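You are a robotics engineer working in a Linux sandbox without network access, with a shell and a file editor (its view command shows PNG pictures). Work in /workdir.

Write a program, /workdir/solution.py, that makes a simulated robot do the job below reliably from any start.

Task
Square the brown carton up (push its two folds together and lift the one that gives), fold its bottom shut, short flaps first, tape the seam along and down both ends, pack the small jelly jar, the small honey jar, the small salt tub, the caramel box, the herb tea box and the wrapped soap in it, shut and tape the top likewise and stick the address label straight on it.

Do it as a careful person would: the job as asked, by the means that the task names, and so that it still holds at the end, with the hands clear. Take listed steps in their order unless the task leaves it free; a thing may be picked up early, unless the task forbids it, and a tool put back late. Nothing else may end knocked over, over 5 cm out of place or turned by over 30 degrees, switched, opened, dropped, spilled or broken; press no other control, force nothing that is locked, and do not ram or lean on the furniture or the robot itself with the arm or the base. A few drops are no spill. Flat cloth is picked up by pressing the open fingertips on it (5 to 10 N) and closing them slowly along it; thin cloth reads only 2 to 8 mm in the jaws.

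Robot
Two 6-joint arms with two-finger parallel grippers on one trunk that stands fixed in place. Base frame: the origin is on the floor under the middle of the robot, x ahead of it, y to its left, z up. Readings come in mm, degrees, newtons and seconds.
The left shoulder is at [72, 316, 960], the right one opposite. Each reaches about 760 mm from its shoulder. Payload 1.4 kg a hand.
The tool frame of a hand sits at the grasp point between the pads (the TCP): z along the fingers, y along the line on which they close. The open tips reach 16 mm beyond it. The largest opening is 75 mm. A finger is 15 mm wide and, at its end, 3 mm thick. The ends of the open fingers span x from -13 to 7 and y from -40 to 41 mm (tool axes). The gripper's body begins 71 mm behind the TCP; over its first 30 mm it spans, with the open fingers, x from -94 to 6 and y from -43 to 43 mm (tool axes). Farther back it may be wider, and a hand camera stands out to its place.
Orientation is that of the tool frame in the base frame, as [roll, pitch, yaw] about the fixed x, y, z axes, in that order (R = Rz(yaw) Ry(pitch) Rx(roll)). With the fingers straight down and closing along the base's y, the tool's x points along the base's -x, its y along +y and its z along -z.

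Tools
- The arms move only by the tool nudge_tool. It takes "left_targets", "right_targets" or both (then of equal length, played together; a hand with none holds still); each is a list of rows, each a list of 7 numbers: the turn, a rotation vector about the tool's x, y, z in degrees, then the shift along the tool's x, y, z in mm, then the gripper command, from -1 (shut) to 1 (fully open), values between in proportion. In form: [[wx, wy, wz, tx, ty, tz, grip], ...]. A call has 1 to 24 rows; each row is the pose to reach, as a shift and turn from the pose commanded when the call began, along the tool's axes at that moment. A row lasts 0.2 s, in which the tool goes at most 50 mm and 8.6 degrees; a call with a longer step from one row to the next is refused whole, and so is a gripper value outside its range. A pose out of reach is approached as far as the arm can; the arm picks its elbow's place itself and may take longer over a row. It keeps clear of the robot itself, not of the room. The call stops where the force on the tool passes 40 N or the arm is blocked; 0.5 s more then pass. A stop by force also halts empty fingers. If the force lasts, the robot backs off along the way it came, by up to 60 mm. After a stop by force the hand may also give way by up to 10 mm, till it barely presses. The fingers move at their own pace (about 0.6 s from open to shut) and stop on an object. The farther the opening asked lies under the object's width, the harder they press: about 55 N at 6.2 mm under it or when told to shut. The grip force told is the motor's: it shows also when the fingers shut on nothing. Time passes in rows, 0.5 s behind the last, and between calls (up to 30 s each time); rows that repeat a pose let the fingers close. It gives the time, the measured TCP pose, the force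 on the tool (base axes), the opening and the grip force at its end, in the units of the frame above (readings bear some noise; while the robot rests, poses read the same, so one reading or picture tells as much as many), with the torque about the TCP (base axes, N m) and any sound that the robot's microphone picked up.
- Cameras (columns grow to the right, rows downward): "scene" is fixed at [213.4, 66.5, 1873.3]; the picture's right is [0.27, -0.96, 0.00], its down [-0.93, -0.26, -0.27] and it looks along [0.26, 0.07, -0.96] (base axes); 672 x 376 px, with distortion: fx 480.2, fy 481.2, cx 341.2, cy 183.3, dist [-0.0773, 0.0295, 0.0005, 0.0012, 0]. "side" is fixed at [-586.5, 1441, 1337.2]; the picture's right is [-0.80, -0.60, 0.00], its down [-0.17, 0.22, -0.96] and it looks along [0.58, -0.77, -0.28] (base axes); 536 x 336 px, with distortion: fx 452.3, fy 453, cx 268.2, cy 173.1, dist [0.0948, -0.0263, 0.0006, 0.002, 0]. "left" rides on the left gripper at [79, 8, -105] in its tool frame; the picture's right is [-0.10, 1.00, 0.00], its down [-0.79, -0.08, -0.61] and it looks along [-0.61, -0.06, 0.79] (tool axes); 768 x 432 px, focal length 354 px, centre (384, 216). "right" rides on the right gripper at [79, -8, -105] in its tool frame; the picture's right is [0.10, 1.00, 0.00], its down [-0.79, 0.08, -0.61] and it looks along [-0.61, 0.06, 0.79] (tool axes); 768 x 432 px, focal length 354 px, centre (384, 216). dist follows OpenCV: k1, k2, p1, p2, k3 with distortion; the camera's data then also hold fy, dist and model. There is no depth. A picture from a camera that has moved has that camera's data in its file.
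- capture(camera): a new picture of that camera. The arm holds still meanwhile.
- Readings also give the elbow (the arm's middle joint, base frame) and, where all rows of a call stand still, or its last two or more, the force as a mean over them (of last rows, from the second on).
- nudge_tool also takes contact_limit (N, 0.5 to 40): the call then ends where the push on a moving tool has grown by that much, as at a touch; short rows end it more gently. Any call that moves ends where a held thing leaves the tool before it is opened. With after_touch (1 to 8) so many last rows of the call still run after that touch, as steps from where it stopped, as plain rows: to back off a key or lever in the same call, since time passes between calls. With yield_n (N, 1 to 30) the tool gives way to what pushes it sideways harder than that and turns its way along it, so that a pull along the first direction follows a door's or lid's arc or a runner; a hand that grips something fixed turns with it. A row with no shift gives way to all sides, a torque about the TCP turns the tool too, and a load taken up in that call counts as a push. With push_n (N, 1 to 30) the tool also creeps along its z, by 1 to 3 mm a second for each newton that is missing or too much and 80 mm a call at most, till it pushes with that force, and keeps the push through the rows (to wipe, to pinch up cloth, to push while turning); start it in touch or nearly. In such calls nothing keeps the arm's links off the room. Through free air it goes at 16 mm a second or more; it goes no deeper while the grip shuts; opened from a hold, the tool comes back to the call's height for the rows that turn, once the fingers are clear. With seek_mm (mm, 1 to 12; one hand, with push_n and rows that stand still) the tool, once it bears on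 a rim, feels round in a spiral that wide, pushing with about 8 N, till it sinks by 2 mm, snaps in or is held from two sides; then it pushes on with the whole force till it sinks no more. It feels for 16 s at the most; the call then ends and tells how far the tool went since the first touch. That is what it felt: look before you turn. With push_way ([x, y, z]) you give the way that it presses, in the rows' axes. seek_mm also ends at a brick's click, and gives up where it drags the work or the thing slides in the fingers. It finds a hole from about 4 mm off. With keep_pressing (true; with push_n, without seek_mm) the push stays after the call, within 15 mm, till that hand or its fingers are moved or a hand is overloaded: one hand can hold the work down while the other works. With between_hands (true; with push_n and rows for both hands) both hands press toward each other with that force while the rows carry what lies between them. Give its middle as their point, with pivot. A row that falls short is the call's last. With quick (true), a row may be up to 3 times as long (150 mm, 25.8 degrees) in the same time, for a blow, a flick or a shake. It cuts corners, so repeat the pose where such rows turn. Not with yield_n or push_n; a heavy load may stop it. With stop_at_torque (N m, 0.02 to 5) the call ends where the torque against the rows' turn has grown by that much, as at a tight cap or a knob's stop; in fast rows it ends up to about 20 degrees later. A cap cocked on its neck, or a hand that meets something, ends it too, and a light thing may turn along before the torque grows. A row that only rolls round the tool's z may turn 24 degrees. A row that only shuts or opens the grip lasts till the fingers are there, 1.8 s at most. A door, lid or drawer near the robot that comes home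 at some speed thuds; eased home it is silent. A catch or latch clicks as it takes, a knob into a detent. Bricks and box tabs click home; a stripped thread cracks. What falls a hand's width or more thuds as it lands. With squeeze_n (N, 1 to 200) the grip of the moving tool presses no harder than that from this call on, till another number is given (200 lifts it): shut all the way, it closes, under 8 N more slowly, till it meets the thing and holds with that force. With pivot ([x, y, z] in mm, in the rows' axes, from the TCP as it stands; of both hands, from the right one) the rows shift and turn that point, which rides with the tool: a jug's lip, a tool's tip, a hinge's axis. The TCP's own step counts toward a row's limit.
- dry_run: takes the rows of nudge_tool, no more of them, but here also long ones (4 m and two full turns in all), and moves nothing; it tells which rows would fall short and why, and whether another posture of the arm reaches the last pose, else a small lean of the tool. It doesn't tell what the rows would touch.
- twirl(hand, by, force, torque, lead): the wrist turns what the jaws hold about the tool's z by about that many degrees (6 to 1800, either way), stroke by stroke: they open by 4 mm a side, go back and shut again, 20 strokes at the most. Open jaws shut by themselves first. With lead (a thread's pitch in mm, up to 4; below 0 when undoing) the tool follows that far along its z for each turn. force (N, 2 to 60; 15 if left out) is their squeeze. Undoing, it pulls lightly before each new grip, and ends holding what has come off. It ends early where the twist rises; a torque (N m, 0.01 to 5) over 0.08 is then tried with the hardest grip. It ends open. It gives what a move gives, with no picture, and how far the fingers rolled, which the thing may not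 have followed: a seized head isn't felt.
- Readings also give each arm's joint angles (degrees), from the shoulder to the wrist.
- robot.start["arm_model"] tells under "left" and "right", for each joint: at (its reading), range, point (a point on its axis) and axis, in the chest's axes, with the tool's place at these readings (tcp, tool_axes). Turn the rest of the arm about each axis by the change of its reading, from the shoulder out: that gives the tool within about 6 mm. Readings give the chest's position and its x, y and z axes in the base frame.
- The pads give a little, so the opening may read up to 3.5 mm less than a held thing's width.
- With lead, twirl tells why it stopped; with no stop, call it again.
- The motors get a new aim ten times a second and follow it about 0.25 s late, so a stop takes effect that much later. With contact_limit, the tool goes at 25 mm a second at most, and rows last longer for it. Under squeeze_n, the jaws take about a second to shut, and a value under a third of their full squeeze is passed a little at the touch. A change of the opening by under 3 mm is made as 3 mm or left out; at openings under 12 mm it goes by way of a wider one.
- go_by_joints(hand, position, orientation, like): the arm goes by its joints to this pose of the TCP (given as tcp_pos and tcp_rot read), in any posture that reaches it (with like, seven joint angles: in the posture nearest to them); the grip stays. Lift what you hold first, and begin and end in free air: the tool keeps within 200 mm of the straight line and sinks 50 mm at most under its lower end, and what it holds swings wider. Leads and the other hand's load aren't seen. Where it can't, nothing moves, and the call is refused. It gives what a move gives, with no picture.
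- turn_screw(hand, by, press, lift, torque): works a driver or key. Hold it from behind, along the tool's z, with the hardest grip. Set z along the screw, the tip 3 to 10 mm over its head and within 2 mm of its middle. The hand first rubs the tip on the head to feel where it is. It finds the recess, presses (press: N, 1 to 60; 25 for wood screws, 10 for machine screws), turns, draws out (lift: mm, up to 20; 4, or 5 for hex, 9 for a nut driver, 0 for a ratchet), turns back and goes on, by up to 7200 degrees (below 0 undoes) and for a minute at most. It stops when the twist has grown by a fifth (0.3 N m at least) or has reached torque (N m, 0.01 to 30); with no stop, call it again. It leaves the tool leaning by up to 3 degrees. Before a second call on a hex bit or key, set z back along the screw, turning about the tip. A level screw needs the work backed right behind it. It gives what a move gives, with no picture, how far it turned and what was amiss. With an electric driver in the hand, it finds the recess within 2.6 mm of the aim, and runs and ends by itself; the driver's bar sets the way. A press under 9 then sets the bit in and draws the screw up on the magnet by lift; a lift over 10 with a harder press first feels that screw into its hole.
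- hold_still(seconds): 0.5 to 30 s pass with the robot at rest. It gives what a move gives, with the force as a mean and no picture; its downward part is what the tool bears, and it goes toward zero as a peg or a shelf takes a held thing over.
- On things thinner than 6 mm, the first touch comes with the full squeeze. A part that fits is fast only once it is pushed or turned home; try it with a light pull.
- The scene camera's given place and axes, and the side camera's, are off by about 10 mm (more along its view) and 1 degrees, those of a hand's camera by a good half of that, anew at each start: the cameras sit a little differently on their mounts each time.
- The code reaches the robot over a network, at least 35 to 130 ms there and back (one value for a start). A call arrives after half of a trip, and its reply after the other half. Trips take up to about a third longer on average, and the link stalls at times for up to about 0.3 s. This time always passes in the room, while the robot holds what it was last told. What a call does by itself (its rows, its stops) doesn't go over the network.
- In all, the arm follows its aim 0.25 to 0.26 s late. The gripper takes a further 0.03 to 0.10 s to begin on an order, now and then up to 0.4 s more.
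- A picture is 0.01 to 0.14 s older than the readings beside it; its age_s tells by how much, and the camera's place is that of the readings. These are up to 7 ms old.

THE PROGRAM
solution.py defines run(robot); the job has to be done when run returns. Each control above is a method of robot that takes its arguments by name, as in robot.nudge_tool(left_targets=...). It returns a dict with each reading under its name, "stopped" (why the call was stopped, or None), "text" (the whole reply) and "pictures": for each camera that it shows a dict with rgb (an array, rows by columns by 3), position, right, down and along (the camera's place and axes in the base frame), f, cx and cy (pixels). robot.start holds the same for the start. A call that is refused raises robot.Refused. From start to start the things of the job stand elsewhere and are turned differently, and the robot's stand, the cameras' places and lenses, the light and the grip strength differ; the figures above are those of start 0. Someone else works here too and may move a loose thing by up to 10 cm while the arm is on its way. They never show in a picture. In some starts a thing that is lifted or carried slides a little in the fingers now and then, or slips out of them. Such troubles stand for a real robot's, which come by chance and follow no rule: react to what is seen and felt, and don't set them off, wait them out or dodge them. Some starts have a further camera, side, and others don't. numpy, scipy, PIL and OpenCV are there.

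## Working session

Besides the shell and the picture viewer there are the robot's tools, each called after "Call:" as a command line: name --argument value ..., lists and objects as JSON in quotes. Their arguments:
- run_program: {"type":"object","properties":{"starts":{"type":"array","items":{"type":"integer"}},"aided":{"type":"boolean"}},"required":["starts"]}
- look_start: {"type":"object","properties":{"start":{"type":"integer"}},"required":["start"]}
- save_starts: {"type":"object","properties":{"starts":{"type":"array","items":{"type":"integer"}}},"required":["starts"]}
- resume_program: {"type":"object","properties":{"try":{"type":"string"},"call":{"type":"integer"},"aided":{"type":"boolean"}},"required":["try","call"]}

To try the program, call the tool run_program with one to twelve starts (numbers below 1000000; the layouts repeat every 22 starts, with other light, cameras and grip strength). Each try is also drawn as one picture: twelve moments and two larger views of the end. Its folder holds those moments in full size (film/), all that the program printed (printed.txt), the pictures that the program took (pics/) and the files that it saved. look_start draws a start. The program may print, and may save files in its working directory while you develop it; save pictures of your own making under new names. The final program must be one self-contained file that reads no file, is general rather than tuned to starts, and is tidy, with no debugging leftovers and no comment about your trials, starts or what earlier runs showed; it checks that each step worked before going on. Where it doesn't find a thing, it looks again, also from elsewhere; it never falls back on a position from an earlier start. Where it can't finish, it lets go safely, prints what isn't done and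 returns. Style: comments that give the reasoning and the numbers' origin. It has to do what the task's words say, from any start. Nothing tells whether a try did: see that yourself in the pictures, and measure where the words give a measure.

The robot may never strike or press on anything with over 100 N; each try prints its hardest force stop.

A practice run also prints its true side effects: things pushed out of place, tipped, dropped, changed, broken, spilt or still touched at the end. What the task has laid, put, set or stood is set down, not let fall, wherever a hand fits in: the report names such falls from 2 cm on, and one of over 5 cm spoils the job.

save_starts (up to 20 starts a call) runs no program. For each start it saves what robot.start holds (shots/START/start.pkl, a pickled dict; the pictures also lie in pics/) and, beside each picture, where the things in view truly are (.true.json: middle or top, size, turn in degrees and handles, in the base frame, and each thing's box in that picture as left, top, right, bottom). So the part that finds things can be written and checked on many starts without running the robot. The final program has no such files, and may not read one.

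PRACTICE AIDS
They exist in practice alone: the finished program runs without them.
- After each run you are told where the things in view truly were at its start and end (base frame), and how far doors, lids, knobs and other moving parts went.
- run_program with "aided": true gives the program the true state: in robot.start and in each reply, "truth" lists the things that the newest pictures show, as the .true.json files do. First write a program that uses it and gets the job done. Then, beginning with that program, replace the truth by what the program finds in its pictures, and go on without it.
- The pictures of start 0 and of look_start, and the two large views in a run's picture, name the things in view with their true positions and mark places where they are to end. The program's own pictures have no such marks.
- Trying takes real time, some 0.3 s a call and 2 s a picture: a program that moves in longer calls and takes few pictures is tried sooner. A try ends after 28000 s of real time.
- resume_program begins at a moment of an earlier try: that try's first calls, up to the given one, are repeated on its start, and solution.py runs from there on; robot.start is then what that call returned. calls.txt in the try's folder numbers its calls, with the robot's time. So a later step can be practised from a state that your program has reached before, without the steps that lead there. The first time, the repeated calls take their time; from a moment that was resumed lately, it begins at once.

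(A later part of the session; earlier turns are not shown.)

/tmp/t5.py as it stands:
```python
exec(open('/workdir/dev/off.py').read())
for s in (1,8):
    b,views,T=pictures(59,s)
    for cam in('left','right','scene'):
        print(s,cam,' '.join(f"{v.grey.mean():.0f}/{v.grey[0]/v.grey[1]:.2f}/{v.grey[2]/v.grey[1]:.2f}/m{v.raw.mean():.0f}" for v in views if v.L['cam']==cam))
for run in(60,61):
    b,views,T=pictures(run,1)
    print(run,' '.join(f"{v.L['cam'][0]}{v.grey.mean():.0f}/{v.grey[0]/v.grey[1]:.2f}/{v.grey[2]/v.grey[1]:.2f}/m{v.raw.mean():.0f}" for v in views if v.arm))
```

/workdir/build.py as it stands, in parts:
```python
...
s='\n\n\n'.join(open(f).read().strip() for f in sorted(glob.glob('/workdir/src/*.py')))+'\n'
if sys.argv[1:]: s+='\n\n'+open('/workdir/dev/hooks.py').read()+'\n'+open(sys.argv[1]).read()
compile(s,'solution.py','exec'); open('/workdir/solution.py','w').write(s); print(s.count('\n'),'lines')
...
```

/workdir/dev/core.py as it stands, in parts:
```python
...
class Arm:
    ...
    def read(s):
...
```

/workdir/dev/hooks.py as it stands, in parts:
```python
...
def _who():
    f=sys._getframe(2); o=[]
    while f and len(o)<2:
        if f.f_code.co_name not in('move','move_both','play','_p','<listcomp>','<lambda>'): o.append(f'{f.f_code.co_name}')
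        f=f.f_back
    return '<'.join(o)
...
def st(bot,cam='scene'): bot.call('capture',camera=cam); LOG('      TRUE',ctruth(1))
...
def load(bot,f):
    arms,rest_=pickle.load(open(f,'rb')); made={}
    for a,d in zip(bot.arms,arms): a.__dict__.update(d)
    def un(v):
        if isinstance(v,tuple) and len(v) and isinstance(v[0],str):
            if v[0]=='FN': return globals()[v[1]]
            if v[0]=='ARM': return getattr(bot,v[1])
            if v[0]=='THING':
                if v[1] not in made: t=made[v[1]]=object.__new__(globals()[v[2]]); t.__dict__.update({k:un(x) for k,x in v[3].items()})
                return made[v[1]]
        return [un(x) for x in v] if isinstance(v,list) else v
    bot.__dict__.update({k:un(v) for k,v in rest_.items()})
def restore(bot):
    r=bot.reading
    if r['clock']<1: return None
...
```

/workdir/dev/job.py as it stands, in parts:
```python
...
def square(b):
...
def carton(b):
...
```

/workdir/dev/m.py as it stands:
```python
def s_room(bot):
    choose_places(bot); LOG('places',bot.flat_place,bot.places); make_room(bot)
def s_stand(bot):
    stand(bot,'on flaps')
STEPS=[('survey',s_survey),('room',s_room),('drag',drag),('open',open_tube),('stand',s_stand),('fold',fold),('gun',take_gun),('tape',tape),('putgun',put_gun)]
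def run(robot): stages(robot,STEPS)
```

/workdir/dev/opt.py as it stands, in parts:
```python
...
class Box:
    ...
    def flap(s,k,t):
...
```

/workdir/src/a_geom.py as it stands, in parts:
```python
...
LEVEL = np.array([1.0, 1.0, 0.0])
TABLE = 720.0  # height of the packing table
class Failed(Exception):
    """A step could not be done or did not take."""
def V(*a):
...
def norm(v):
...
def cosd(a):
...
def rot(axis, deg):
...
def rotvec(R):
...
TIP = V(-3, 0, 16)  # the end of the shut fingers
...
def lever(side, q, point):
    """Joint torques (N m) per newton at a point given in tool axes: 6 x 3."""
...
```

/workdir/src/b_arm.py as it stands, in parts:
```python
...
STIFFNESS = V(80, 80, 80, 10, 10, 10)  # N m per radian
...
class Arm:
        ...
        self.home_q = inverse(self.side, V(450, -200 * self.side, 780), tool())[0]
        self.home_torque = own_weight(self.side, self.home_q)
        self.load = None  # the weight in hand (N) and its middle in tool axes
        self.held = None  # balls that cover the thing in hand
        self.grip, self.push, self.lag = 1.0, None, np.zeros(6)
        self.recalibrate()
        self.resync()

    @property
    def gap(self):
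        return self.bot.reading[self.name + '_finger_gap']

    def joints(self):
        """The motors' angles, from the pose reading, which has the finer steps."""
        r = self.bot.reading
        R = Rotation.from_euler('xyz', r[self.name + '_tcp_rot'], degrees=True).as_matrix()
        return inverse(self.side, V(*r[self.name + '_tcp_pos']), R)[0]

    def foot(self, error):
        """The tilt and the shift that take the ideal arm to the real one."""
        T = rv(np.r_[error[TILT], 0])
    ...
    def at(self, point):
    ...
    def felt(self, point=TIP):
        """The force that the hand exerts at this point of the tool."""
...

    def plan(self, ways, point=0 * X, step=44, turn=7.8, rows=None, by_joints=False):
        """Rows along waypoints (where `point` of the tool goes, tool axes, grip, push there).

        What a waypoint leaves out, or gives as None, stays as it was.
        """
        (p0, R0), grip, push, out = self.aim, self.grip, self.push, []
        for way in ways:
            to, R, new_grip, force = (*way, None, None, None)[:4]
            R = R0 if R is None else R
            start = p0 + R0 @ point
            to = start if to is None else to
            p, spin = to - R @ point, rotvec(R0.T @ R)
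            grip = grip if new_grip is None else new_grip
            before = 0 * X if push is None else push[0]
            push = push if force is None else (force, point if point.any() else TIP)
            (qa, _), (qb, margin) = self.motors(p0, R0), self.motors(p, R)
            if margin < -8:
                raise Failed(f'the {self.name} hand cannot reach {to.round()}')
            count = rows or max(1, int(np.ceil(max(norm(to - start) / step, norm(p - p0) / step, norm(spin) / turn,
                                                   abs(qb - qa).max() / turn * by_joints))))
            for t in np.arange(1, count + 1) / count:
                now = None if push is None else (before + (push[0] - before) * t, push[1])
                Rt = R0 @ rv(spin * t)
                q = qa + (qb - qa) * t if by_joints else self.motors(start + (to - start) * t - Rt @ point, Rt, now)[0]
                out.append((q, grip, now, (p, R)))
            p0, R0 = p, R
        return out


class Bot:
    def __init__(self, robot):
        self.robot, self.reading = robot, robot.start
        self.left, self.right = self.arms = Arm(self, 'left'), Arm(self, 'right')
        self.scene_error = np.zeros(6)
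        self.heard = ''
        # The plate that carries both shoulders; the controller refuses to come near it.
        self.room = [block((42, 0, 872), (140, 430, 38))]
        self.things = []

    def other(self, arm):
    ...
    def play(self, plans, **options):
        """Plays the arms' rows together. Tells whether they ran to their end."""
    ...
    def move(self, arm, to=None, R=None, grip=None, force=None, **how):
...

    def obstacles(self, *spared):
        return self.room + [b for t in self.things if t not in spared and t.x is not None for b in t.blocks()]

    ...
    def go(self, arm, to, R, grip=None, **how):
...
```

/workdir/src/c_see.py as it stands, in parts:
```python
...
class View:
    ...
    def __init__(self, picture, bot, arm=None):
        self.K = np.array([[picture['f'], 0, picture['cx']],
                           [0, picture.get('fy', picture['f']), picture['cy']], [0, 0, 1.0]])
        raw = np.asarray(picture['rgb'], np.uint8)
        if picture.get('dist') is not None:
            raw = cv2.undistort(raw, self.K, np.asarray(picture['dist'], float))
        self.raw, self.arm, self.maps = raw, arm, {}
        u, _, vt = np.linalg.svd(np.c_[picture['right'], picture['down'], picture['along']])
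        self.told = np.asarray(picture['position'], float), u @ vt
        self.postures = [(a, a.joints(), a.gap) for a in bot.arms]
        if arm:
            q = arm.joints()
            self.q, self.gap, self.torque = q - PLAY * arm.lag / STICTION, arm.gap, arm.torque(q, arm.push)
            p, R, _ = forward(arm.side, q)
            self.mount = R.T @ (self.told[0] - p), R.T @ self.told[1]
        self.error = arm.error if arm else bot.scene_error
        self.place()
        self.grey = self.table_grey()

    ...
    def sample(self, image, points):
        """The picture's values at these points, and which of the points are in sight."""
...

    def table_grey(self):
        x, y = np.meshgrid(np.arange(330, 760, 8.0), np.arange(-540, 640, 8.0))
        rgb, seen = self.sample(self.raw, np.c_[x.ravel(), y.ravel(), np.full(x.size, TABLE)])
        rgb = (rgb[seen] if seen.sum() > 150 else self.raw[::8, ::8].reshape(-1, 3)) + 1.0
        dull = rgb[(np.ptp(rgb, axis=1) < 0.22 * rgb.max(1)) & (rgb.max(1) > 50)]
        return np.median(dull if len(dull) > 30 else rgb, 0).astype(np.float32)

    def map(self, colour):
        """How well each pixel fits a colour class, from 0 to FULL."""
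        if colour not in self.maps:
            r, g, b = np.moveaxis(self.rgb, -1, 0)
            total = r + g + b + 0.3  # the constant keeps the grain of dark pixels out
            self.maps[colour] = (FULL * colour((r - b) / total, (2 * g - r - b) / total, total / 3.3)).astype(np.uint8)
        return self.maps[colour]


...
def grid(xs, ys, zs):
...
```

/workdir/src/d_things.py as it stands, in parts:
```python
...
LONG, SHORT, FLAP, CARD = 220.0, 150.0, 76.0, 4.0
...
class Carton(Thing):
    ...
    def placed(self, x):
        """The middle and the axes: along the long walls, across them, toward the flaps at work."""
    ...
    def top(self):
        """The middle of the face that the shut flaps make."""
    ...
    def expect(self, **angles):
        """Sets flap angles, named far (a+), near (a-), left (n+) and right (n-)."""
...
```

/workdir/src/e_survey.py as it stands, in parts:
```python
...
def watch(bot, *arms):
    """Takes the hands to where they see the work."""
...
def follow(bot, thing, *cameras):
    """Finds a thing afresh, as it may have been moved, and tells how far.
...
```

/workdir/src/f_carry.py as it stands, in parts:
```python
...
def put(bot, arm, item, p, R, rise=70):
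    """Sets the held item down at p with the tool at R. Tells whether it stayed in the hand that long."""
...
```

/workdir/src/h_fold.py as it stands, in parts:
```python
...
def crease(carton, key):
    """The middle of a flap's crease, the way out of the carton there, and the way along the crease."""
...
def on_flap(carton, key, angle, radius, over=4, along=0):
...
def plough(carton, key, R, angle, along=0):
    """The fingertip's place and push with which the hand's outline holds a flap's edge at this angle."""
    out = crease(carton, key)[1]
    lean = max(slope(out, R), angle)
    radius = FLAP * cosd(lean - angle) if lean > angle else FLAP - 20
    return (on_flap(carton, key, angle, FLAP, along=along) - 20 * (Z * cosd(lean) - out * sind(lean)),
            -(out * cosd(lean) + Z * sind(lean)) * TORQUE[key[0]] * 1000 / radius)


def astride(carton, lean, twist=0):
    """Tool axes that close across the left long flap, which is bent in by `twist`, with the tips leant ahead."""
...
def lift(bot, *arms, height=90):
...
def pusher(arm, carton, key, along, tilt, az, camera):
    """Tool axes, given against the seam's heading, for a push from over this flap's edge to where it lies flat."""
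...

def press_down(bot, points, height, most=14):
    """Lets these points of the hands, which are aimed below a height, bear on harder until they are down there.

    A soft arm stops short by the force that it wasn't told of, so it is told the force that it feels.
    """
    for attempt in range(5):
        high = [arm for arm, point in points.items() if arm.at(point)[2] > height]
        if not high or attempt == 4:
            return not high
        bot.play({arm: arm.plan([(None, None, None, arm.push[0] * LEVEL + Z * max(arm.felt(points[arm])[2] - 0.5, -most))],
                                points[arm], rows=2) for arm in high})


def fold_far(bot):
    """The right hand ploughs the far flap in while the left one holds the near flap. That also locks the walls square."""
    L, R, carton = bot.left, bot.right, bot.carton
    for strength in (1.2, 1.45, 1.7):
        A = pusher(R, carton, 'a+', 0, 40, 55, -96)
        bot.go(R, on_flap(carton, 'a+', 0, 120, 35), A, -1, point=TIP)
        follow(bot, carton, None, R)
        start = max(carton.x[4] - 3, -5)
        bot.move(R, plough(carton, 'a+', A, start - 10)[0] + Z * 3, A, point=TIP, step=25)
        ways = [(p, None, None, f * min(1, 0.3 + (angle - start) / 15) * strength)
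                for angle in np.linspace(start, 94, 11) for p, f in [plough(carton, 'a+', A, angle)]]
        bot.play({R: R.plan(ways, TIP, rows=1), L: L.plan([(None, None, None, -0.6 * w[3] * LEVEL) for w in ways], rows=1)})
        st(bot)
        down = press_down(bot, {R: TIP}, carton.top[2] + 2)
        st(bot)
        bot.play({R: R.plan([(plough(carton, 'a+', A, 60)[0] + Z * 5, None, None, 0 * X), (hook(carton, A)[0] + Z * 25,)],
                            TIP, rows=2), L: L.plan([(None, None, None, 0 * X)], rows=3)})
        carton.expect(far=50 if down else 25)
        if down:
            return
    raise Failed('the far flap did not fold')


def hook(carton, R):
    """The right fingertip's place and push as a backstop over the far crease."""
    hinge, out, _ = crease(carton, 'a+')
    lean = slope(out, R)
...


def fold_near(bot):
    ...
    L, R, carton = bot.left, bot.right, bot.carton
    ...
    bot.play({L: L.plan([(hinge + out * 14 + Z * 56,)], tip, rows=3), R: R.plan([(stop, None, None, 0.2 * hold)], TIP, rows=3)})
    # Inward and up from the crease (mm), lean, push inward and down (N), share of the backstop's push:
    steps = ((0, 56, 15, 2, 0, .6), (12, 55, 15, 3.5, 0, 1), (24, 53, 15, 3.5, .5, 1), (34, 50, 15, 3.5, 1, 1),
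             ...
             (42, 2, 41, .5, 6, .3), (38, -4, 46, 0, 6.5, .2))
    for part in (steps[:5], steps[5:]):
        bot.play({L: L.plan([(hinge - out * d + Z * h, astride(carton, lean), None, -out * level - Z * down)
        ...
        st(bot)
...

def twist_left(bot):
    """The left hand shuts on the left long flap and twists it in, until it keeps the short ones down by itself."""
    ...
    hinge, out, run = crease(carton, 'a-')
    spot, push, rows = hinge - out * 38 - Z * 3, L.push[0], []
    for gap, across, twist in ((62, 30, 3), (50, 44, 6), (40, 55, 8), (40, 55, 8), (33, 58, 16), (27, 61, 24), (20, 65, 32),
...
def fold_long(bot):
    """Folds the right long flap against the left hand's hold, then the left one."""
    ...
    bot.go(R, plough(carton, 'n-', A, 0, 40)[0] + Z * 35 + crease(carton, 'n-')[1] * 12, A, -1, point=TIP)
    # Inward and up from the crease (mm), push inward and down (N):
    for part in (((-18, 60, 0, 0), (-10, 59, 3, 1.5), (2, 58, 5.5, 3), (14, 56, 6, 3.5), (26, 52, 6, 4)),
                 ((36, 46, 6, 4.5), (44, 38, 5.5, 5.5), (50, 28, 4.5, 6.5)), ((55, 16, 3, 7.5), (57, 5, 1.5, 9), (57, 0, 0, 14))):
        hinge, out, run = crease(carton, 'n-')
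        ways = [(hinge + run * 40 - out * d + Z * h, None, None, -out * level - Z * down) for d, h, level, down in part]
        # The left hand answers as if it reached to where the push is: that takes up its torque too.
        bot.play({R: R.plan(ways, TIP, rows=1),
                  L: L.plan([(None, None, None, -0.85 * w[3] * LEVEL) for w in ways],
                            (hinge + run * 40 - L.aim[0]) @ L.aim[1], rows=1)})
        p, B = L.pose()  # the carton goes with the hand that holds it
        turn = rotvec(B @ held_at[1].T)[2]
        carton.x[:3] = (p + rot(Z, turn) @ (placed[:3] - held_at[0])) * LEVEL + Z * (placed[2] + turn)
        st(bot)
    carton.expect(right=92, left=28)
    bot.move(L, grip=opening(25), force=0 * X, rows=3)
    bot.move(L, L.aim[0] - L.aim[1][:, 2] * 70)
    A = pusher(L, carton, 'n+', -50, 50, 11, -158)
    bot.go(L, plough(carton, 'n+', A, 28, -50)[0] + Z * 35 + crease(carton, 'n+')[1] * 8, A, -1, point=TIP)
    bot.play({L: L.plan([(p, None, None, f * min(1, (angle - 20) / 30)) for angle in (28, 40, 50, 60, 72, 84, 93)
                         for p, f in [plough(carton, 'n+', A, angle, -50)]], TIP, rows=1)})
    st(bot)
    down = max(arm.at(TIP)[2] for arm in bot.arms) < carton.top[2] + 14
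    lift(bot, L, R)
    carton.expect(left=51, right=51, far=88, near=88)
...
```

```bash
cd /workdir && python3 - <<'E'
s=open('src/c_see.py').read()
s=s.replace("self.grey = self.table_grey()","self.grey = self.table_grey(bot.greys.setdefault(arm.name if arm else 'scene', []))")
a=s.index("    def table_grey(self):"); b=s.index("    def map(self, colour):")
s=s[:a]+'''    def table_grey(self, known):
        """The table's colour. A camera keeps its cast, so a picture with little table in it takes that of the others."""
        rgb, seen = self.sample(self.raw, grid(np.arange(330, 760, 8), np.arange(-540, 640, 8), [TABLE]))
        rgb = (rgb[seen] if seen.any() else rgb) + 1.0
        usual = np.median(known or rgb, 0)
        dull = rgb[(np.ptp(rgb / usual, axis=1) < 0.15 * (rgb / usual).max(1)) & (rgb.max(1) > 0.5 * usual.max())]
        if len(dull) < max(100, 0.25 * len(rgb)):
            return usual.astype(np.float32)
        known.append(np.median(dull, 0))
        return known[-1].astype(np.float32)

'''+s[b:]
s=s.replace("usual = np.median(known or rgb, 0)","usual = np.median(known if known else rgb, 0)")
open('src/c_see.py','w').write(s)
s=open('src/b_arm.py').read()
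s=s.replace("        self.scene_error = np.zeros(6)\n","        self.scene_error, self.greys = np.zeros(6), {}\n")
open('src/b_arm.py','w').write(s)
s=open('dev/hooks.py').read()
s=s.replace("    bot.__dict__.update({k:un(v) for k,v in rest_.items()})\n","    bot.__dict__.update({k:un(v) for k,v in rest_.items()})\n    if not bot.greys: bot.greys={k:[V(95,90,86)] for k in('left','right','scene')}\n")
open('dev/hooks.py','w').write(s)
s=open('src/e_survey.py').read()
s+='''

def hover(bot, thing, poses, grip, point=0 * X):
    """Takes hands to their poses(), which depend on where the thing is, and looks from there until it has stayed put."""
    for _ in range(4):
        for arm, pose in poses().items():
            bot.go(arm, *pose, grip, point=point)
        if follow(bot, thing, None, *poses()) < 20:
            return
    raise Failed(f'the {thing.name} does not stay in its place')
'''
open('src/e_survey.py','w').write(s)
s=open('src/h_fold.py').read()
s=s.replace('''        A = pusher(R, carton, 'a+', 0, 40, 55, -96)
        bot.go(R, on_flap(carton, 'a+', 0, 120, 35), A, -1, point=TIP)
        follow(bot, carton, None, R)
        start = max(carton.x[4] - 3, -5)
''','''        hover(bot, carton, lambda: {R: (on_flap(carton, 'a+', 0, 120, 35), pusher(R, carton, 'a+', 0, 40, 55, -96))}, -1, TIP)
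        A, start = R.aim[1], max(carton.x[4] - 3, -5)
''')
s=s.replace('''        if not high or attempt == 4:
            return not high
''','''        if not high or attempt == 4:
            return all(-22 < arm.at(point)[2] - height <= 0 for arm, point in points.items())
''')
s=s.replace('''    A soft arm stops short by the force that it wasn't told of, so it is told the force that it feels.
''','''    A soft arm stops short by the force that it wasn't told of, so it is told the force that it feels.
    Tells whether they got there. A hand that sinks far lower has missed its flap.
''')
open('src/h_fold.py','w').write(s)
E
export OMP_NUM_THREADS=1 OPENBLAS_NUM_THREADS=1; python3 /tmp/t5.py | cut -c1-330 | head -3;  python3 build.py dev/m.py
```

```text
1 left 86/1.16/0.74/m78 96/1.06/0.95/m101 100/1.05/0.95/m110 83/1.07/0.94/m52 89/1.06/0.94/m52 83/1.06/0.95/m87 83/1.06/0.95/m71 84/1.06/0.95/m70 69/1.07/0.96/m62 98/1.06/0.94/m85 84/1.06/0.96/m59 83/1.06/0.95/m54 84/1.07/0.96/m58 83/1.06/0.96/m54 78/1.06/0.95/m66 69/1.07/0.93/m49 83/1.06/0.95/m72
1 right 97/1.06/0.94/m78 89/1.04/0.97/m71 85/1.05/0.96/m71 101/1.04/0.96/m98 95/1.05/0.97/m83 126/1.04/0.96/m116 116/1.06/0.97/m91 102/1.05/0.98/m84 108/1.06/0.97/m90 99/1.05/0.97/m74 126/1.06/0.95/m100 110/1.05/0.96/m101 103/1.06/0.97/m82 94/1.04/0.98/m90 90/1.04/0.97/m82 100/1.05/0.98/m92 98/1.05/0.98/m91 100/1.05/0.97/m88
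1 scene 94/1.11/0.80/m128 96/1.12/0.80/m128 90/1.16/0.83/m130 84/1.10/0.92/m128 89/1.07/0.97/m130 87/1.07/0.98/m130 88/1.07/0.98/m130 90/1.08/0.98/m130 91/1.08/0.98/m130 91/1.08/0.97/m130 93/1.07/0.96/m130 94/1.08/0.97/m130 95/1.06/0.97/m130 90/1.08/0.97/m130 90/1.07/0.97/m130 95/1.07/0.97/m128 95/1.06/0.96/m129 94/1.06/0.97/m12
2048 lines
```

Call:
resume_program --try "060_start1" --call 125 --aided true

```text
start 1: the program ran to its end; ended at 222 s after 27 calls; force stops 0; side effects: parcel left bottom is still touched; parcel right bottom is still touched; picture: runs/062_start1/film.png
truly, at the start (base frame, mm): brown carton middle [539.0, -40.0, 722.0], turned -100.0 degrees; small jelly jar middle [438.0, 242.0, 751.0], turned -137.0 degrees; brown carton inside top [495.0, -32.0, 798.0], turned -100.0 degrees; small honey jar middle [545.0, 364.0, 751.0], turned -42.0 degrees; small salt tub middle [525.0, 496.0, 750.0], turned 70.0 degrees; caramel box middle [377.0, -52.0, 750.0], turned -107.0 degrees; herb tea box middle [419.0, -373.0, 752.0], turned -89.0 degrees; wrapped soap middle [419.0, -461.0, 737.0], turned -116.0 degrees; address label middle [659.0, 353.0, 795.0], turned -99.0 degrees; brown carton back bottom flap middle [427.0, -173.0, 731.0], turned to 0.0 degrees (shut 90.0, open 0.0); brown carton right bottom flap middle [425.0, -208.0, 724.0], turned to -0.0 degrees (shut 90.0, open 0.0); brown carton front bottom flap middle [452.0, -25.0, 722.0], turned to 0.0 degrees (shut 90.0, open 0.0); brown carton left bottom flap middle [461.0, 9.0, 728.0], turned to 0.0 degrees (shut 90.0, open 0.0); brown carton back wall middle [514.0, -188.0, 731.0], turned to 178.0 degrees (shut 90.0, open 0.0); brown carton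 left wall middle [545.0, -5.0, 728.0], turned to 2.0 degrees (shut 90.0, open 0.0); brown carton back top flap middle [602.0, -203.0, 731.0], turned to 0.0 degrees (shut 90.0, open 0.0)
truly, at the end (base frame, mm): brown carton middle [448.0, -98.0, 847.0], turned -27.0 degrees; small jelly jar middle [439.0, 286.0, 751.0], turned -137.0 degrees; brown carton inside top [484.0, -30.0, 891.0], turned -27.0 degrees; small honey jar middle [545.0, 364.0, 751.0], turned -42.0 degrees; small salt tub middle [525.0, 496.0, 750.0], turned 70.0 degrees; caramel box middle [525.0, -397.0, 750.0], turned -106.0 degrees; herb tea box middle [419.0, -373.0, 752.0], turned -89.0 degrees; wrapped soap middle [419.0, -461.0, 737.0], turned -116.0 degrees; address label middle [659.0, 353.0, 795.0], turned -99.0 degrees; brown carton right bottom flap middle [585.0, -82.0, 931.0], turned to -2.7 degrees (shut 90.0, open 0.0); brown carton left bottom flap middle [382.0, 22.0, 932.0], turned to -2.6 degrees (shut 90.0, open 0.0); brown carton right wall middle [583.0, -81.0, 846.0], turned to 90.1 degrees (shut 90.0, open 0.0); brown carton front bottom flap middle [449.0, -98.0, 936.0], turned to 0.4 degrees (shut 90.0, open 0.0); brown carton back bottom flap middle [519.0, 39.0, 936.0], turned to -1.4 degrees (shut 90.0, open 0.0); brown carton left wall middle [384.0, 21.0, 847.0], turned to 90.1 degrees (shut 90.0, open 0.0); brown carton back wall middle [518.0, 39.0, 847.0], turned to 89.9 degrees (shut 90.0, open 0.0)
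truly, parts that move: brown carton back bottom flap turns from 90 (shut) to 0 (open) degrees: 0 at the start, -1.4 to 0 on the way, -1.4 at the end; brown carton right bottom flap turns from 90 (shut) to 0 (open) degrees: -0 at the start, -2.9 to 126.6 on the way, -2.7 at the end; brown carton front bottom flap turns from 90 (shut) to 0 (open) degrees: 0 at the start, -3.2 to 0.4 on the way, 0.4 at the end; brown carton left bottom flap turns from 90 (shut) to 0 (open) degrees: 0 at the start, -3.4 to 2.6 on the way, -2.6 at the end; brown carton back wall turns from 90 (shut) to 0 (open) degrees: 178 at the start, 86.2 to 178 on the way, 89.9 at the end; brown carton left wall turns from 90 (shut) to 0 (open) degrees: 2 at the start, 2 to 93 on the way, 90.1 at the end; brown carton back top flap turns from 90 (shut) to 0 (open) degrees: 0 at the start, 0 to 0 on the way, 0 at the end; brown carton left top flap turns from 90 (shut) to 0 (open) degrees: 0.3 at the start, 0.3 to 0.3 on the way, 0.3 at the end
FAILED fold Failed('the far flap did not fold')
```

```bash
cd /workdir && cat runs/062_start1/log.txt | cut -c1-220
```

```text
restored /workdir/runs/061_start1/ck_fold.key
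CKPT fold call 125 t 193
#126 t196 go<hover | r [ 598  -99 1016] e[0 1 3] f[ 1.3  0.4 -1. ] g0
    saw carton [469. -29. -30.  92.  -1.   2.  -0.   3.] moved 1 sup 0.83/130 sc 0.00 cpu 0.2 err None  c [436, -100, 847] yaw -30.0 tilt 90; cin [474, -34, 891] yaw -30.0 tilt None; bb=-1 fb=0 lb=-0 rb=-0 bw=87 lw=93 rw
#129 t197 fold_far<fold | r [ 597 -100  953] e[ 0  1 -3] f[-0.3 -0.2  1.2] g0
#130 t200 fold_far<fold | r [532 -63 910] e[17 -5 16] f[-0.4  1.4 -8. ] g0 | l [345 -18 957] e[-6  3  0] f[ 1.3 -0.5  0.7] g3
      TRUE  c [427, -95, 846] yaw -30.0 tilt 90; cin [465, -28, 891] yaw -30.0 tilt None; bb=-1 fb=-2 lb=3 rb=75 bw=87 lw=93 rw=93
#132 t201 press_down<fold_far | r [532 -63 910] e[17 -5 15] f[ -0.8   1.2 -10.5] g0
#133 t202 press_down<fold_far | r [531 -62 908] e[16 -4 13] f[ -1.3   0.9 -12.6] g0
#134 t203 press_down<fold_far | r [500 -71 864] e[-13 -13 -29] f[-2.  -0.5 -8.4] g0
      TRUE  c [422, -97, 846] yaw -31.0 tilt 90; cin [462, -31, 891] yaw -31.0 tilt None; fb=-2 lb=2 rb=127 ft=2 rt=-0 bw=87 rw=93
#136 t205 fold_far<fold | r [581 -94 906] e[ 0 -2 -2] f[-0.5 -0.1 -0.1] g0 | l [349 -22 957] e[-1  0  1] f[0.5 0.8 1.1] g3
#137 t207 go<hover | r [ 597 -102 1014] e[ 1 -2  0] f[ 0.4  0.3 -0.6] g0
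    saw carton [469. -29. -29.  91.  28.   3.   1.   5.] moved 1 sup 0.90/127 sc 0.00 cpu 0.2 err None  c [435, -99, 847] yaw -29.0 tilt 90; cin [472, -32, 891] yaw -29.0 tilt None; bb=-1 fb=-2 lb=-0 rb=66 bw=88 lw=92 rw
#140 t209 fold_far<fold | r [566 -81 954] e[ 1  0 -3] f[-1.1 -0.5  1.8] g0
#141 t212 fold_far<fold | r [489 -67 860] e[-26 -10 -32] f[ 1.6 -0.2 -3.2] g0 | l [352 -22 957] e[ 2 -1  1] f[-0.4  1.2  1.2] g3
      TRUE  c [437, -103, 847] yaw -31.0 tilt 90; cin [477, -37, 891] yaw -31.0 tilt None; bb=-1 fb=-3 lb=-1 rb=66 ft=1 bw=86 rw=94
      TRUE  c [437, -103, 847] yaw -31.0 tilt 90; cin [477, -37, 891] yaw -31.0 tilt None; bb=-1 fb=-3 lb=-1 rb=66 ft=1 bw=86 rw=94
#144 t214 fold_far<fold | r [576 -82 913] e[-5  7  5] f[ 2.1 -0.5 -2.6] g0 | l [358 -25 958] e[ 7 -3  1] f[-1.1  1.8  1.3] g3
#145 t215 go<hover | r [ 595  -96 1012] e[-2  2 -1] f[-0.1 -0.7 -0.3] g0
    saw carton [479. -21. -26.  89.  16.   2.   3.   1.] moved 13 sup 0.93/139 sc 0.00 cpu 0.2 err None  c [444, -94, 847] yaw -26.0 tilt 90; cin [477, -25, 892] yaw -26.0 tilt None; bb=-1 fb=-1 lb=-2 rb=18 bw=91 lw=89 r
#148 t217 fold_far<fold | r [591 -77 954] e[ 0  1 -5] f[-0.7 -0.4  1.8] g0
#149 t220 fold_far<fold | r [496 -60 858] e[-31 -14 -33] f[ 2.9  0.6 -5.9] g0 | l [356 -23 957] e[ 5 -1  0] f[-1.2  1.3  1.1] g3
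      TRUE  c [445, -98, 846] yaw -28.0 tilt 90; cin [481, -30, 891] yaw -28.0 tilt None; bb=-1 fb=0 lb=-2 rb=33 ft=1 bw=89 rw=91
      TRUE  c [445, -98, 846] yaw -28.0 tilt 90; cin [481, -30, 891] yaw -28.0 tilt None; bb=-1 fb=0 lb=-2 rb=33 ft=1 bw=89 rw=91
#152 t222 fold_far<fold | r [587 -67 913] e[-6 11  5] f[ 2.1 -0.8 -2.4] g0 | l [357 -23 957] e[ 6 -2  1] f[-1.2  1.5  1.1] g3
FAILED fold the far flap did not fold
```

```bash
cd /workdir && python3 - <<'E'
s=open('src/c_see.py').read()
a=s.index("        rgb = (rgb[seen] if seen.any() else rgb) + 1.0"); b=s.index("    def map(self, colour):")
s=s[:a]+'''        rgb = rgb[seen] + 1.0
        dull = rgb[(np.ptp(rgb, axis=1) < 0.22 * rgb.max(1)) & (rgb.max(1) > 50)]
        if len(dull) > 100:
            known.append(np.median(dull, 0))
        return np.float32(known[-1] if len(dull) > 100 else np.median(known or self.raw.reshape(-1, 3), 0))

'''+s[b:]
open('src/c_see.py','w').write(s)
s=open('src/b_arm.py').read()
s=s.replace('''    def plan(self, ways, point=0 * X,''','''    def needed(self, point):
        """The push with which this point of the tool would be right where it is aimed."""
        M = lever(self.side, self.joints(), point)
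        give = 1000 * M.T @ (M / STIFFNESS[:, None])  # mm per N
        return self.pushing + np.linalg.solve(give, self.aim[0] + self.aim[1] @ point - self.at(point))

    def plan(self, ways, point=0 * X,''')
s=s.replace('''    def joints(self):''','''    @property
    def pushing(self):
        return 0 * X if self.push is None else self.push[0]

    def joints(self):''')
s=s.replace('''    def obstacles(self, *spared):''','''    def creep(self, arm, ways, point=TIP, most=15, answer=None, rows=1):
        """Goes through waypoints as a stiff arm would: after each, the push is set to what it was found to need.

        The waypoints' pushes only tell how it is going to change. answer(push) gives the other arm's rows.
        """
        told = arm.pushing
        for to, R, grip, force in ways:
            force = told if force is None else force
            push, told = arm.needed(point) + force - told, force
            push = push * min(1, most / (norm(push) + 1e-6))
            plans = {arm: arm.plan([(to, R, grip, push)], point, rows=rows)}
            self.play({**plans, self.other(arm): answer(push)} if answer else plans)

    def obstacles(self, *spared):''')
open('src/b_arm.py','w').write(s)
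s=open('src/h_fold.py').read()
a=s.index("def press_down("); b=s.index("def hook(")
s=s[:a]+'''def press_down(bot, arm, height, point=TIP, most=15):
    """Bears on harder until the point, which is aimed lower, is down at this height. Tells whether it presses there."""
    for _ in range(5):
        if arm.at(point)[2] > height:
            bot.creep(arm, [(None,) * 4], point, most)
    return arm.at(point)[2] <= height and arm.felt(point)[2] < -2


def fold_far(bot):
    """The right hand ploughs the far flap in while the left one holds the near flap.

    The flap's corner rubs on a long flap until it has wedged the walls square. In the empty
    carton it is overbent, so that it rests low enough to keep them so.
    """
    L, R, carton = bot.left, bot.right, bot.carton
    deepest = 118 if carton.state == 'on flaps' else 104
    for _ in range(3):
        hover(bot, carton, lambda: {R: (on_flap(carton, 'a+', 0, 120, 35), pusher(R, carton, 'a+', 0, 40, 55, -96))}, -1, TIP)
        A = R.aim[1]
        bot.move(R, plough(carton, 'a+', A, -12)[0] + Z * 3, A, point=TIP, step=25)
        bot.creep(R, [(p, None, None, f * min(0.8, 0.3 + angle / 30)) for angle in np.linspace(0, deepest, 10)
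                      for p, f in [plough(carton, 'a+', A, angle)]],
                  answer=lambda push: L.plan([(None, None, None, -0.7 * push * LEVEL)], rows=1))
        down = press_down(bot, R, carton.top[2] - 6)
        st(bot)
        bot.play({R: R.plan([(plough(carton, 'a+', A, 70)[0] + Z * 5, None, None, 0 * X), (hook(carton, A)[0] + Z * 30,)],
                            TIP, rows=2), L: L.plan([(None, None, None, 0 * X)], rows=3)})
        if down:
            return carton.expect(far=0.6 * deepest - 8)
    raise Failed('the far flap did not fold')


'''+s[b:]
s=s.replace('''    radius = FLAP * cosd(lean - angle) if lean > angle else FLAP - 20
    return (on_flap(carton, key, angle, FLAP, along=along) - 20 * (Z''','''    radius = FLAP * cosd(lean - angle) if lean > angle else FLAP - 17
    return (on_flap(carton, key, angle, FLAP, along=along) - 17 * (Z''')
a=s.index("    for part in (steps[:5], steps[5:]):"); b=s.index("def twist_left(")
s=s[:a]+'''    bot.creep(L, [(hinge - out * d + Z * h, astride(carton, lean), None, -out * level - Z * down)
                  for d, h, lean, level, down in steps], tip,
              answer=lambda push: R.plan([(None, None, None, hold * np.clip(-push @ out / 3.3, 0.2, 1.5))], TIP, rows=1))
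    down = press_down(bot, L, hinge[2] + 2, tip)
    st(bot)
    bot.play({R: R.plan([(stop + Z * 30, None, None, 0 * X), (on_flap(carton, 'a+', 45, 60, 6),)], TIP, rows=2)})
    bot.creep(R, [(on_flap(carton, 'a+', angle, 60), None, None, -4 * Z * (angle > 70)) for angle in (62, 76, 90, 100)])
    down &= press_down(bot, R, hinge[2] + 2)
    carton.expect(near=90, far=90)
    st(bot)
    if not down:
        raise Failed('the short flaps did not fold')


'''+s[b:]
a=s.index("    # Inward and up from the crease (mm), lean, push"); b=s.index("    bot.creep(L, [(hinge - out * d")
s=s[:a]+'''    # Inward and up from the crease (mm), lean, push inward and down (N):
    steps = ((0, 56, 15, 2, 0), (14, 55, 15, 3.3, 0), (30, 51, 15, 3.5, .8), (42, 46, 15, 3.3, 1.5), (47, 36, 21, 3, 2.5),
             (48, 24, 28, 2.5, 3.5), (46, 12, 35, 1.5, 4.5), (42, 2, 41, .5, 5.5), (38, -4, 46, 0, 6))
'''+s[b:]
open('src/h_fold.py','w').write(s)
s=open('dev/hooks.py').read()
s=s.replace("('move','move_both','play',","('move','move_both','creep','play',")
open('dev/hooks.py','w').write(s)
E
export OMP_NUM_THREADS=1 OPENBLAS_NUM_THREADS=1; python3 /tmp/t5.py | cut -c1-130 | head -3;  python3 build.py dev/m.py
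```

```text
1 left 94/1.06/0.94/m78 97/1.05/0.94/m101 100/1.05/0.96/m110 83/1.07/0.94/m52 89/1.06/0.94/m52 83/1.06/0.95/m87 84/1.06/0.94/m71 8
1 right 105/1.04/0.96/m78 91/1.06/0.97/m71 86/1.06/0.98/m71 102/1.05/0.97/m98 95/1.05/0.97/m83 126/1.05/0.97/m116 116/1.05/0.96/m9
1 scene 95/1.06/0.97/m128 100/1.07/0.97/m128 97/1.06/0.97/m130 98/1.06/0.97/m128 90/1.07/0.97/m130 89/1.07/0.97/m130 88/1.06/0.97/
2063 lines
```

Call:
resume_program --try "060_start1" --call 125 --aided true

```text
start 1: the program ran to its end; ended at 231 s after 41 calls; force stops 0; side effects: parcel left bottom is still touched; parcel right bottom is still touched; parcel back bottom is still touched; picture: runs/063_start1/film.png
truly, at the start (base frame, mm): brown carton middle [539.0, -40.0, 722.0], turned -100.0 degrees; small jelly jar middle [438.0, 242.0, 751.0], turned -137.0 degrees; brown carton inside top [495.0, -32.0, 798.0], turned -100.0 degrees; small honey jar middle [545.0, 364.0, 751.0], turned -42.0 degrees; small salt tub middle [525.0, 496.0, 750.0], turned 70.0 degrees; caramel box middle [377.0, -52.0, 750.0], turned -107.0 degrees; herb tea box middle [419.0, -373.0, 752.0], turned -89.0 degrees; wrapped soap middle [419.0, -461.0, 737.0], turned -116.0 degrees; address label middle [659.0, 353.0, 795.0], turned -99.0 degrees; brown carton back bottom flap middle [427.0, -173.0, 731.0], turned to 0.0 degrees (shut 90.0, open 0.0); brown carton right bottom flap middle [425.0, -208.0, 724.0], turned to -0.0 degrees (shut 90.0, open 0.0); brown carton front bottom flap middle [452.0, -25.0, 722.0], turned to 0.0 degrees (shut 90.0, open 0.0); brown carton left bottom flap middle [461.0, 9.0, 728.0], turned to 0.0 degrees (shut 90.0, open 0.0);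 brown carton back wall middle [514.0, -188.0, 731.0], turned to 178.0 degrees (shut 90.0, open 0.0); brown carton left wall middle [545.0, -5.0, 728.0], turned to 2.0 degrees (shut 90.0, open 0.0); brown carton back top flap middle [602.0, -203.0, 731.0], turned to 0.0 degrees (shut 90.0, open 0.0)
truly, at the end (base frame, mm): brown carton middle [427.0, -89.0, 846.0], turned -30.0 degrees; small jelly jar middle [439.0, 286.0, 751.0], turned -137.0 degrees; brown carton inside top [466.0, -23.0, 891.0], turned -30.0 degrees; small honey jar middle [545.0, 364.0, 751.0], turned -42.0 degrees; small salt tub middle [525.0, 496.0, 750.0], turned 70.0 degrees; caramel box middle [525.0, -397.0, 750.0], turned -106.0 degrees; herb tea box middle [419.0, -373.0, 752.0], turned -89.0 degrees; wrapped soap middle [419.0, -461.0, 737.0], turned -116.0 degrees; address label middle [659.0, 353.0, 795.0], turned -99.0 degrees; brown carton right bottom flap middle [534.0, -62.0, 882.0], turned to 106.4 degrees (shut 90.0, open 0.0); brown carton left bottom flap middle [403.0, 12.0, 882.0], turned to 107.1 degrees (shut 90.0, open 0.0); brown carton left wall middle [372.0, 32.0, 846.0], turned to 87.3 degrees (shut 90.0, open 0.0); brown carton right wall middle [565.0, -82.0, 846.0], turned to 87.3 degrees (shut 90.0, open 0.0); brown carton front bottom flap middle [426.0, -90.0, 935.0], turned to -1.3 degrees (shut 90.0, open 0.0); brown carton back bottom flap middle [510.0, 39.0, 935.0], turned to 1.1 degrees (shut 90.0, open 0.0); brown carton back wall middle [510.0, 40.0, 846.0], turned to 92.7 degrees (shut 90.0, open 0.0)
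truly, parts that move: brown carton back bottom flap turns from 90 (shut) to 0 (open) degrees: 0 at the start, -1.4 to 1.1 on the way, 1.1 at the end; brown carton right bottom flap turns from 90 (shut) to 0 (open) degrees: -0 at the start, -0 to 118.8 on the way, 106.4 at the end; brown carton front bottom flap turns from 90 (shut) to 0 (open) degrees: 0 at the start, -1.3 to 0.1 on the way, -1.3 at the end; brown carton left bottom flap turns from 90 (shut) to 0 (open) degrees: 0 at the start, -0.6 to 107.1 on the way, 107.1 at the end; brown carton back wall turns from 90 (shut) to 0 (open) degrees: 178 at the start, 85.8 to 178 on the way, 92.7 at the end; brown carton left wall turns from 90 (shut) to 0 (open) degrees: 2 at the start, 2 to 94.2 on the way, 87.3 at the end; brown carton back top flap turns from 90 (shut) to 0 (open) degrees: 0 at the start, 0 to 0 on the way, 0 at the end; brown carton left top flap turns from 90 (shut) to 0 (open) degrees: 0.3 at the start, 0.3 to 0.3 on the way, 0.3 at the end
FAILED fold Failed('the short flaps did not fold')
```

```bash
cd /workdir && cat runs/063_start1/log.txt | cut -c1-190
```

```text
restored /workdir/runs/062_start1/ck_fold.key
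CKPT fold call 125 t 193
#126 t195 go<hover | r [ 599  -99 1017] e[2 1 3] f[ 1.   0.3 -0.9] g0
    saw carton [469. -29. -30.  92.  -1.   2.   0.   3.] moved 2 sup 0.85/133 sc 0.00 cpu 0.2 err None  c [436, -100, 847] yaw -30.0 tilt 90; cin [474, -34, 891] yaw -30.0 tilt None; bb=-1 f
#129 t197 fold_far<fold | r [ 594 -100  956] e[ 2 -1 -3] f[-0.3  0.   1.3] g0
#130 t198 fold_far<fold | r [576 -90 954] e[-3  2 -4] f[-1.4  0.1  0.8] g0 | l [350 -21 957] e[-1  1  0] f[1.7 0.1 1.1] g3
#131 t199 fold_far<fold | r [562 -87 953] e[-2 -3 -4] f[-2.5  0.8  0.4] g0 | l [349 -20 957] e[-2  1  0] f[ 2.6 -0.3  0.9] g3
#132 t199 fold_far<fold | r [551 -80 951] e[ 2 -4 -1] f[-3.3  1.3  0.9] g0 | l [347 -19 957] e[-3  3  0] f[ 2.9 -1.1  0.7] g3
#133 t200 fold_far<fold | r [538 -70 944] e[ 2 -1  1] f[-3.6  1.4  1.2] g0 | l [347 -19 957] e[-4  3  0] f[ 3.3 -1.4  0.6] g3
#134 t201 fold_far<fold | r [531 -66 939] e[ 6 -3  6] f[-4.7  2.  -0.3] g0 | l [346 -18 957] e[-5  3  0] f[ 4.2 -1.9  0.4] g3
#135 t202 fold_far<fold | r [521 -60 928] e[ 3 -1  6] f[-4.   2.  -1.7] g0 | l [346 -18 957] e[-4  3  0] f[ 4.  -2.1  0.4] g3
#136 t203 fold_far<fold | r [515 -54 917] e[2 3 8] f[-2.   1.9 -4.2] g0 | l [345 -18 957] e[-5  3  0] f[ 3.4 -2.2  0.4] g3
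#137 t204 fold_far<fold | r [514 -53 902] e[2 3 6] f[-0.2  1.5 -6.7] g0 | l [345 -19 957] e[-5  3  0] f[ 2.1 -1.5  0.6] g3
#138 t204 fold_far<fold | r [509 -56 871] e[ -4   1 -11] f[ 0.1  0.5 -5.1] g0 | l [345 -19 957] e[-5  3  1] f[ 1.2 -1.3  0.6] g3
#139 t205 fold_far<fold | r [513 -60 869] e[-3 -1  0] f[ 3.   0.7 -6.3] g0 | l [349 -20 957] e[-2  1  1] f[1.2 0.5 0.7] g3
      TRUE  c [433, -97, 847] yaw -29.0 tilt 90; cin [471, -30, 891] yaw -29.0 tilt None; bb=-1 fb=-1 lb=1 rb=119 bw=88 lw=92 rw=92
#141 t207 fold_far<fold | r [579 -91 912] e[-1  1  0] f[ 0.5  0.2 -1. ] g0 | l [352 -21 959] e[1 0 2] f[0.1 0.3 0.8] g3
#142 t208 fold_near<fold | l [352 -21 959] e[1 0 2] f[0.1 0.3 0.8] g38
#143 t209 lift<fold_near | l [ 352  -22 1007] e[2 0 0] f[0.4 0.4 1.1] g38
#144 t213 fold_near<fold | l [381  81 991] e[ 0  0 -2] f[0.3 0.1 1.2] g75
#145 t214 fold_near<fold | l [386  78 952] e[ 0 -1  2] f[ 0.6 -0.2 -1.9] g75 | r [579 -91 886] e[-1  1  4] f[ 2.9  1.4 -4.6] g0
#146 t215 fold_near<fold | l [402  70 951] e[ 3 -1  1] f[ 1.3 -0.4 -1.1] g75 | r [581 -90 887] e[1 3 5] f[ 0.7  1.6 -5.6] g0
#147 t216 fold_near<fold | l [413  65 950] e[1 0 1] f[ 2.1 -0.6 -0.5] g75 | r [583 -90 887] e[2 3 5] f[-1.   1.7 -6.1] g0
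#148 t216 fold_near<fold | l [419  62 943] e[-7  4 -1] f[ 3.6 -1.6 -1.4] g75 | r [584 -90 888] e[4 2 5] f[-1.7  1.7 -6.1] g0
#149 t217 fold_near<fold | l [431  55 935] e[-5  2 -4] f[ 4.2 -1.7 -1.3] g75 | r [584 -90 888] e[4 2 6] f[-2.3  2.1 -7. ] g0
#150 t218 fold_near<fold | l [442  50 925] e[ 1  0 -4] f[ 4.  -1.3 -0.8] g75 | r [583 -89 888] e[3 3 6] f[-2.5  2.1 -7.4] g0
#151 t219 fold_near<fold | l [446  48 920] e[ 4 -1  2] f[ 2.9 -1.  -2.4] g75 | r [582 -89 887] e[2 3 4] f[-1.4  1.5 -5.9] g0
#152 t220 fold_near<fold | l [447  45 915] e[ 7 -5  9] f[ 1.6 -0.8 -4.6] g75 | r [581 -89 886] e[1 3 3] f[ 0.3  0.8 -4. ] g0
#153 t221 fold_near<fold | l [445  47 910] e[ 9 -5 14] f[ 0.5 -0.7 -7.5] g75 | r [581 -91 885] e[1 1 3] f[ 1.   0.4 -2.7] g0
#154 t222 fold_near<fold | l [436  54 897] e[3 0 7] f[ 0.  -1.1 -9. ] g74 | r [581 -91 885] e[1 1 2] f[ 1.   0.4 -2.7] g0
#155 t222 press_down<fold_near | l [437  54 897] e[ 4 -1  7] f[  0.1  -1.7 -10.3] g75
#156 t223 press_down<fold_near | l [437  54 897] e[4 0 7] f[  0.7  -2.8 -12.2] g75
#157 t224 press_down<fold_near | l [436  53 897] e[ 3 -1  8] f[  1.2  -3.8 -13.8] g75
#158 t225 press_down<fold_near | l [436  53 897] e[ 3 -1  7] f[  1.4  -4.1 -13.4] g75
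#159 t226 press_down<fold_near | l [437  53 897] e[ 3 -1  7] f[  1.5  -4.4 -13. ] g75
      TRUE  c [426, -91, 846] yaw -30.0 tilt 90; cin [465, -25, 891] yaw -30.0 tilt None; bb=-0 lb=106 rb=63 rt=-0 bw=93 lw=87 rw=87
#161 t227 fold_near<fold | r [531 -62 940] e[0 4 0] f[-1.  -0.7  1.1] g0
#162 t228 fold_near<fold | r [519 -63 923] e[ 0 -3 -2] f[-0.4 -0.   1.4] g0
#163 t229 fold_near<fold | r [507 -65 903] e[-6 -7 -8] f[-0.4  0.3 -1.5] g0
#164 t230 fold_near<fold | r [507 -61 896] e[-3 -4 -1] f[ 1.4  1.6 -3.8] g0
#165 t230 fold_near<fold | r [509 -58 883] e[-2 -2 -4] f[ 2.3  2.2 -4.6] g0
      TRUE  c [427, -89, 846] yaw -30.0 tilt 90; cin [466, -23, 891] yaw -30.0 tilt None; bb=1 fb=-1 lb=107 rb=106 bw=93 lw=87 rw=87
FAILED fold the short flaps did not fold
```

```bash
cd /workdir && python3 - <<'E'
s=open('src/h_fold.py').read()
s=s.replace("(48, 24, 28, 2.5, 3.5), (46, 12, 35, 1.5, 4.5), (42, 2, 41, .5, 5.5), (38, -4, 46, 0, 6))","(48, 25, 28, 2.5, 3.5), (47, 15, 35, 1.5, 5), (44, 8, 41, .5, 6.5), (41, 3, 46, 0, 7))")
s=s.replace("    down = press_down(bot, L, hinge[2] + 2, tip)\n","    down = press_down(bot, L, hinge[2] + 9, tip)  # the leaning finger's heel is 7 mm under its middle\n")
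s=s.replace("hinge - out * 38 - Z * 3, L.push[0], []","hinge - out * 41 + Z * 3, Z * L.pushing[2], []")
s=s.replace("for angle in (62, 76, 90, 100)])","for angle in (62, 76, 88, 97)])")
s=s.replace("down &= press_down(bot, R, hinge[2] + 2)","down &= press_down(bot, R, hinge[2] + 3)")
a=s.index("    # Inward and up from the crease (mm), push inward and down (N):"); b=s.index("    carton.expect(right=92, left=28)")
s=s[:a]+'''    hinge, out, run = crease(carton, 'n-')
    bot.move(R, hinge + run * 40 + out * 18 + Z * 60, point=TIP, step=25)

    def ways():
        # Inward and up from the crease (mm), push inward and down (N):
        for d, h, level, down in ((-8, 60, 2, 1), (3, 59, 4.5, 2.5), (16, 56, 5.5, 3.5), (29, 51, 6, 4), (41, 42, 5.5, 5),
                                  (50, 30, 4.5, 6.5), (55, 17, 3, 7.5), (57, 6, 1.5, 9), (57, 2, 0, 12)):
            p, B = L.pose()  # the carton goes with the hand that holds it
            turn = rotvec(B @ held_at[1].T)[2]
            carton.x[:3] = (p + rot(Z, turn) @ (placed[:3] - held_at[0])) * LEVEL + Z * (placed[2] + turn)
            hinge, out, run = crease(carton, 'n-')
            yield hinge + run * 40 - out * d + Z * h, None, None, -out * level - Z * down

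    # The left hand answers as if it reached to where the push is: that takes up its torque too.
    bot.creep(R, ways(), most=16, answer=lambda push: L.plan([(None, None, None, -0.85 * push * LEVEL)],
                                                             (R.at(TIP) - L.aim[0]) @ L.aim[1], rows=1))
    st(bot)
'''+s[b:]
a=s.index("    bot.play({L: L.plan([(p, None, None, f * min(1, (angle - 20) / 30))"); b=s.index("    lift(bot, L, R)")
s=s[:a]+'''    bot.creep(L, [(p, None, None, f * np.clip((angle - 20) / 30, 0, 0.8)) for angle in (18, 32, 46, 60, 73, 85, 92)
                  for p, f in [plough(carton, 'n+', A, angle, -50)]])
    st(bot)
    down = max(arm.at(TIP)[2] for arm in bot.arms) < carton.top[2] + 14
'''+s[b:]
open('src/h_fold.py','w').write(s)
s=open('dev/m.py').read()
s=s.replace("('fold',fold),","('fold',fold_far),('near',fold_near),('twist',s_twist),('long',s_long),")
s=s.replace("STEPS=","""def s_twist(bot):
    twist_left(bot); follow(bot,bot.carton,None)
def s_long(bot):
    fold_long(bot); watch(bot,*bot.arms); follow(bot,bot.carton,None,*bot.arms)
STEPS=""")
open('dev/m.py','w').write(s)
E
python3 build.py dev/m.py; cat > dev/lg.sh <<'E'
#!/bin/bash
# newest log(s), shortened: lg.sh [run] [from-pattern]
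r=${1:--}; [ "$r" = - ] && r=$(ls /workdir/runs | tail -1 | cut -c1-3)
for f in /workdir/runs/${r}*/log.txt; do echo "== $f"; sed -n "/${2:-.}/,\$p" $f | sed -E 's/\[ +/[/g; s/ +/ /g; s/\. / /g; s/\.\]/]/g; s/ sc 0.00//; s/ err None//; s/ cpu [0-9.]+//; s/ c \[[^;]*;//; s/ tilt None//; s/<[a-z_]+//' | cut -c1-170; done
E
chmod +x dev/lg.sh
```

```text
2071 lines
```

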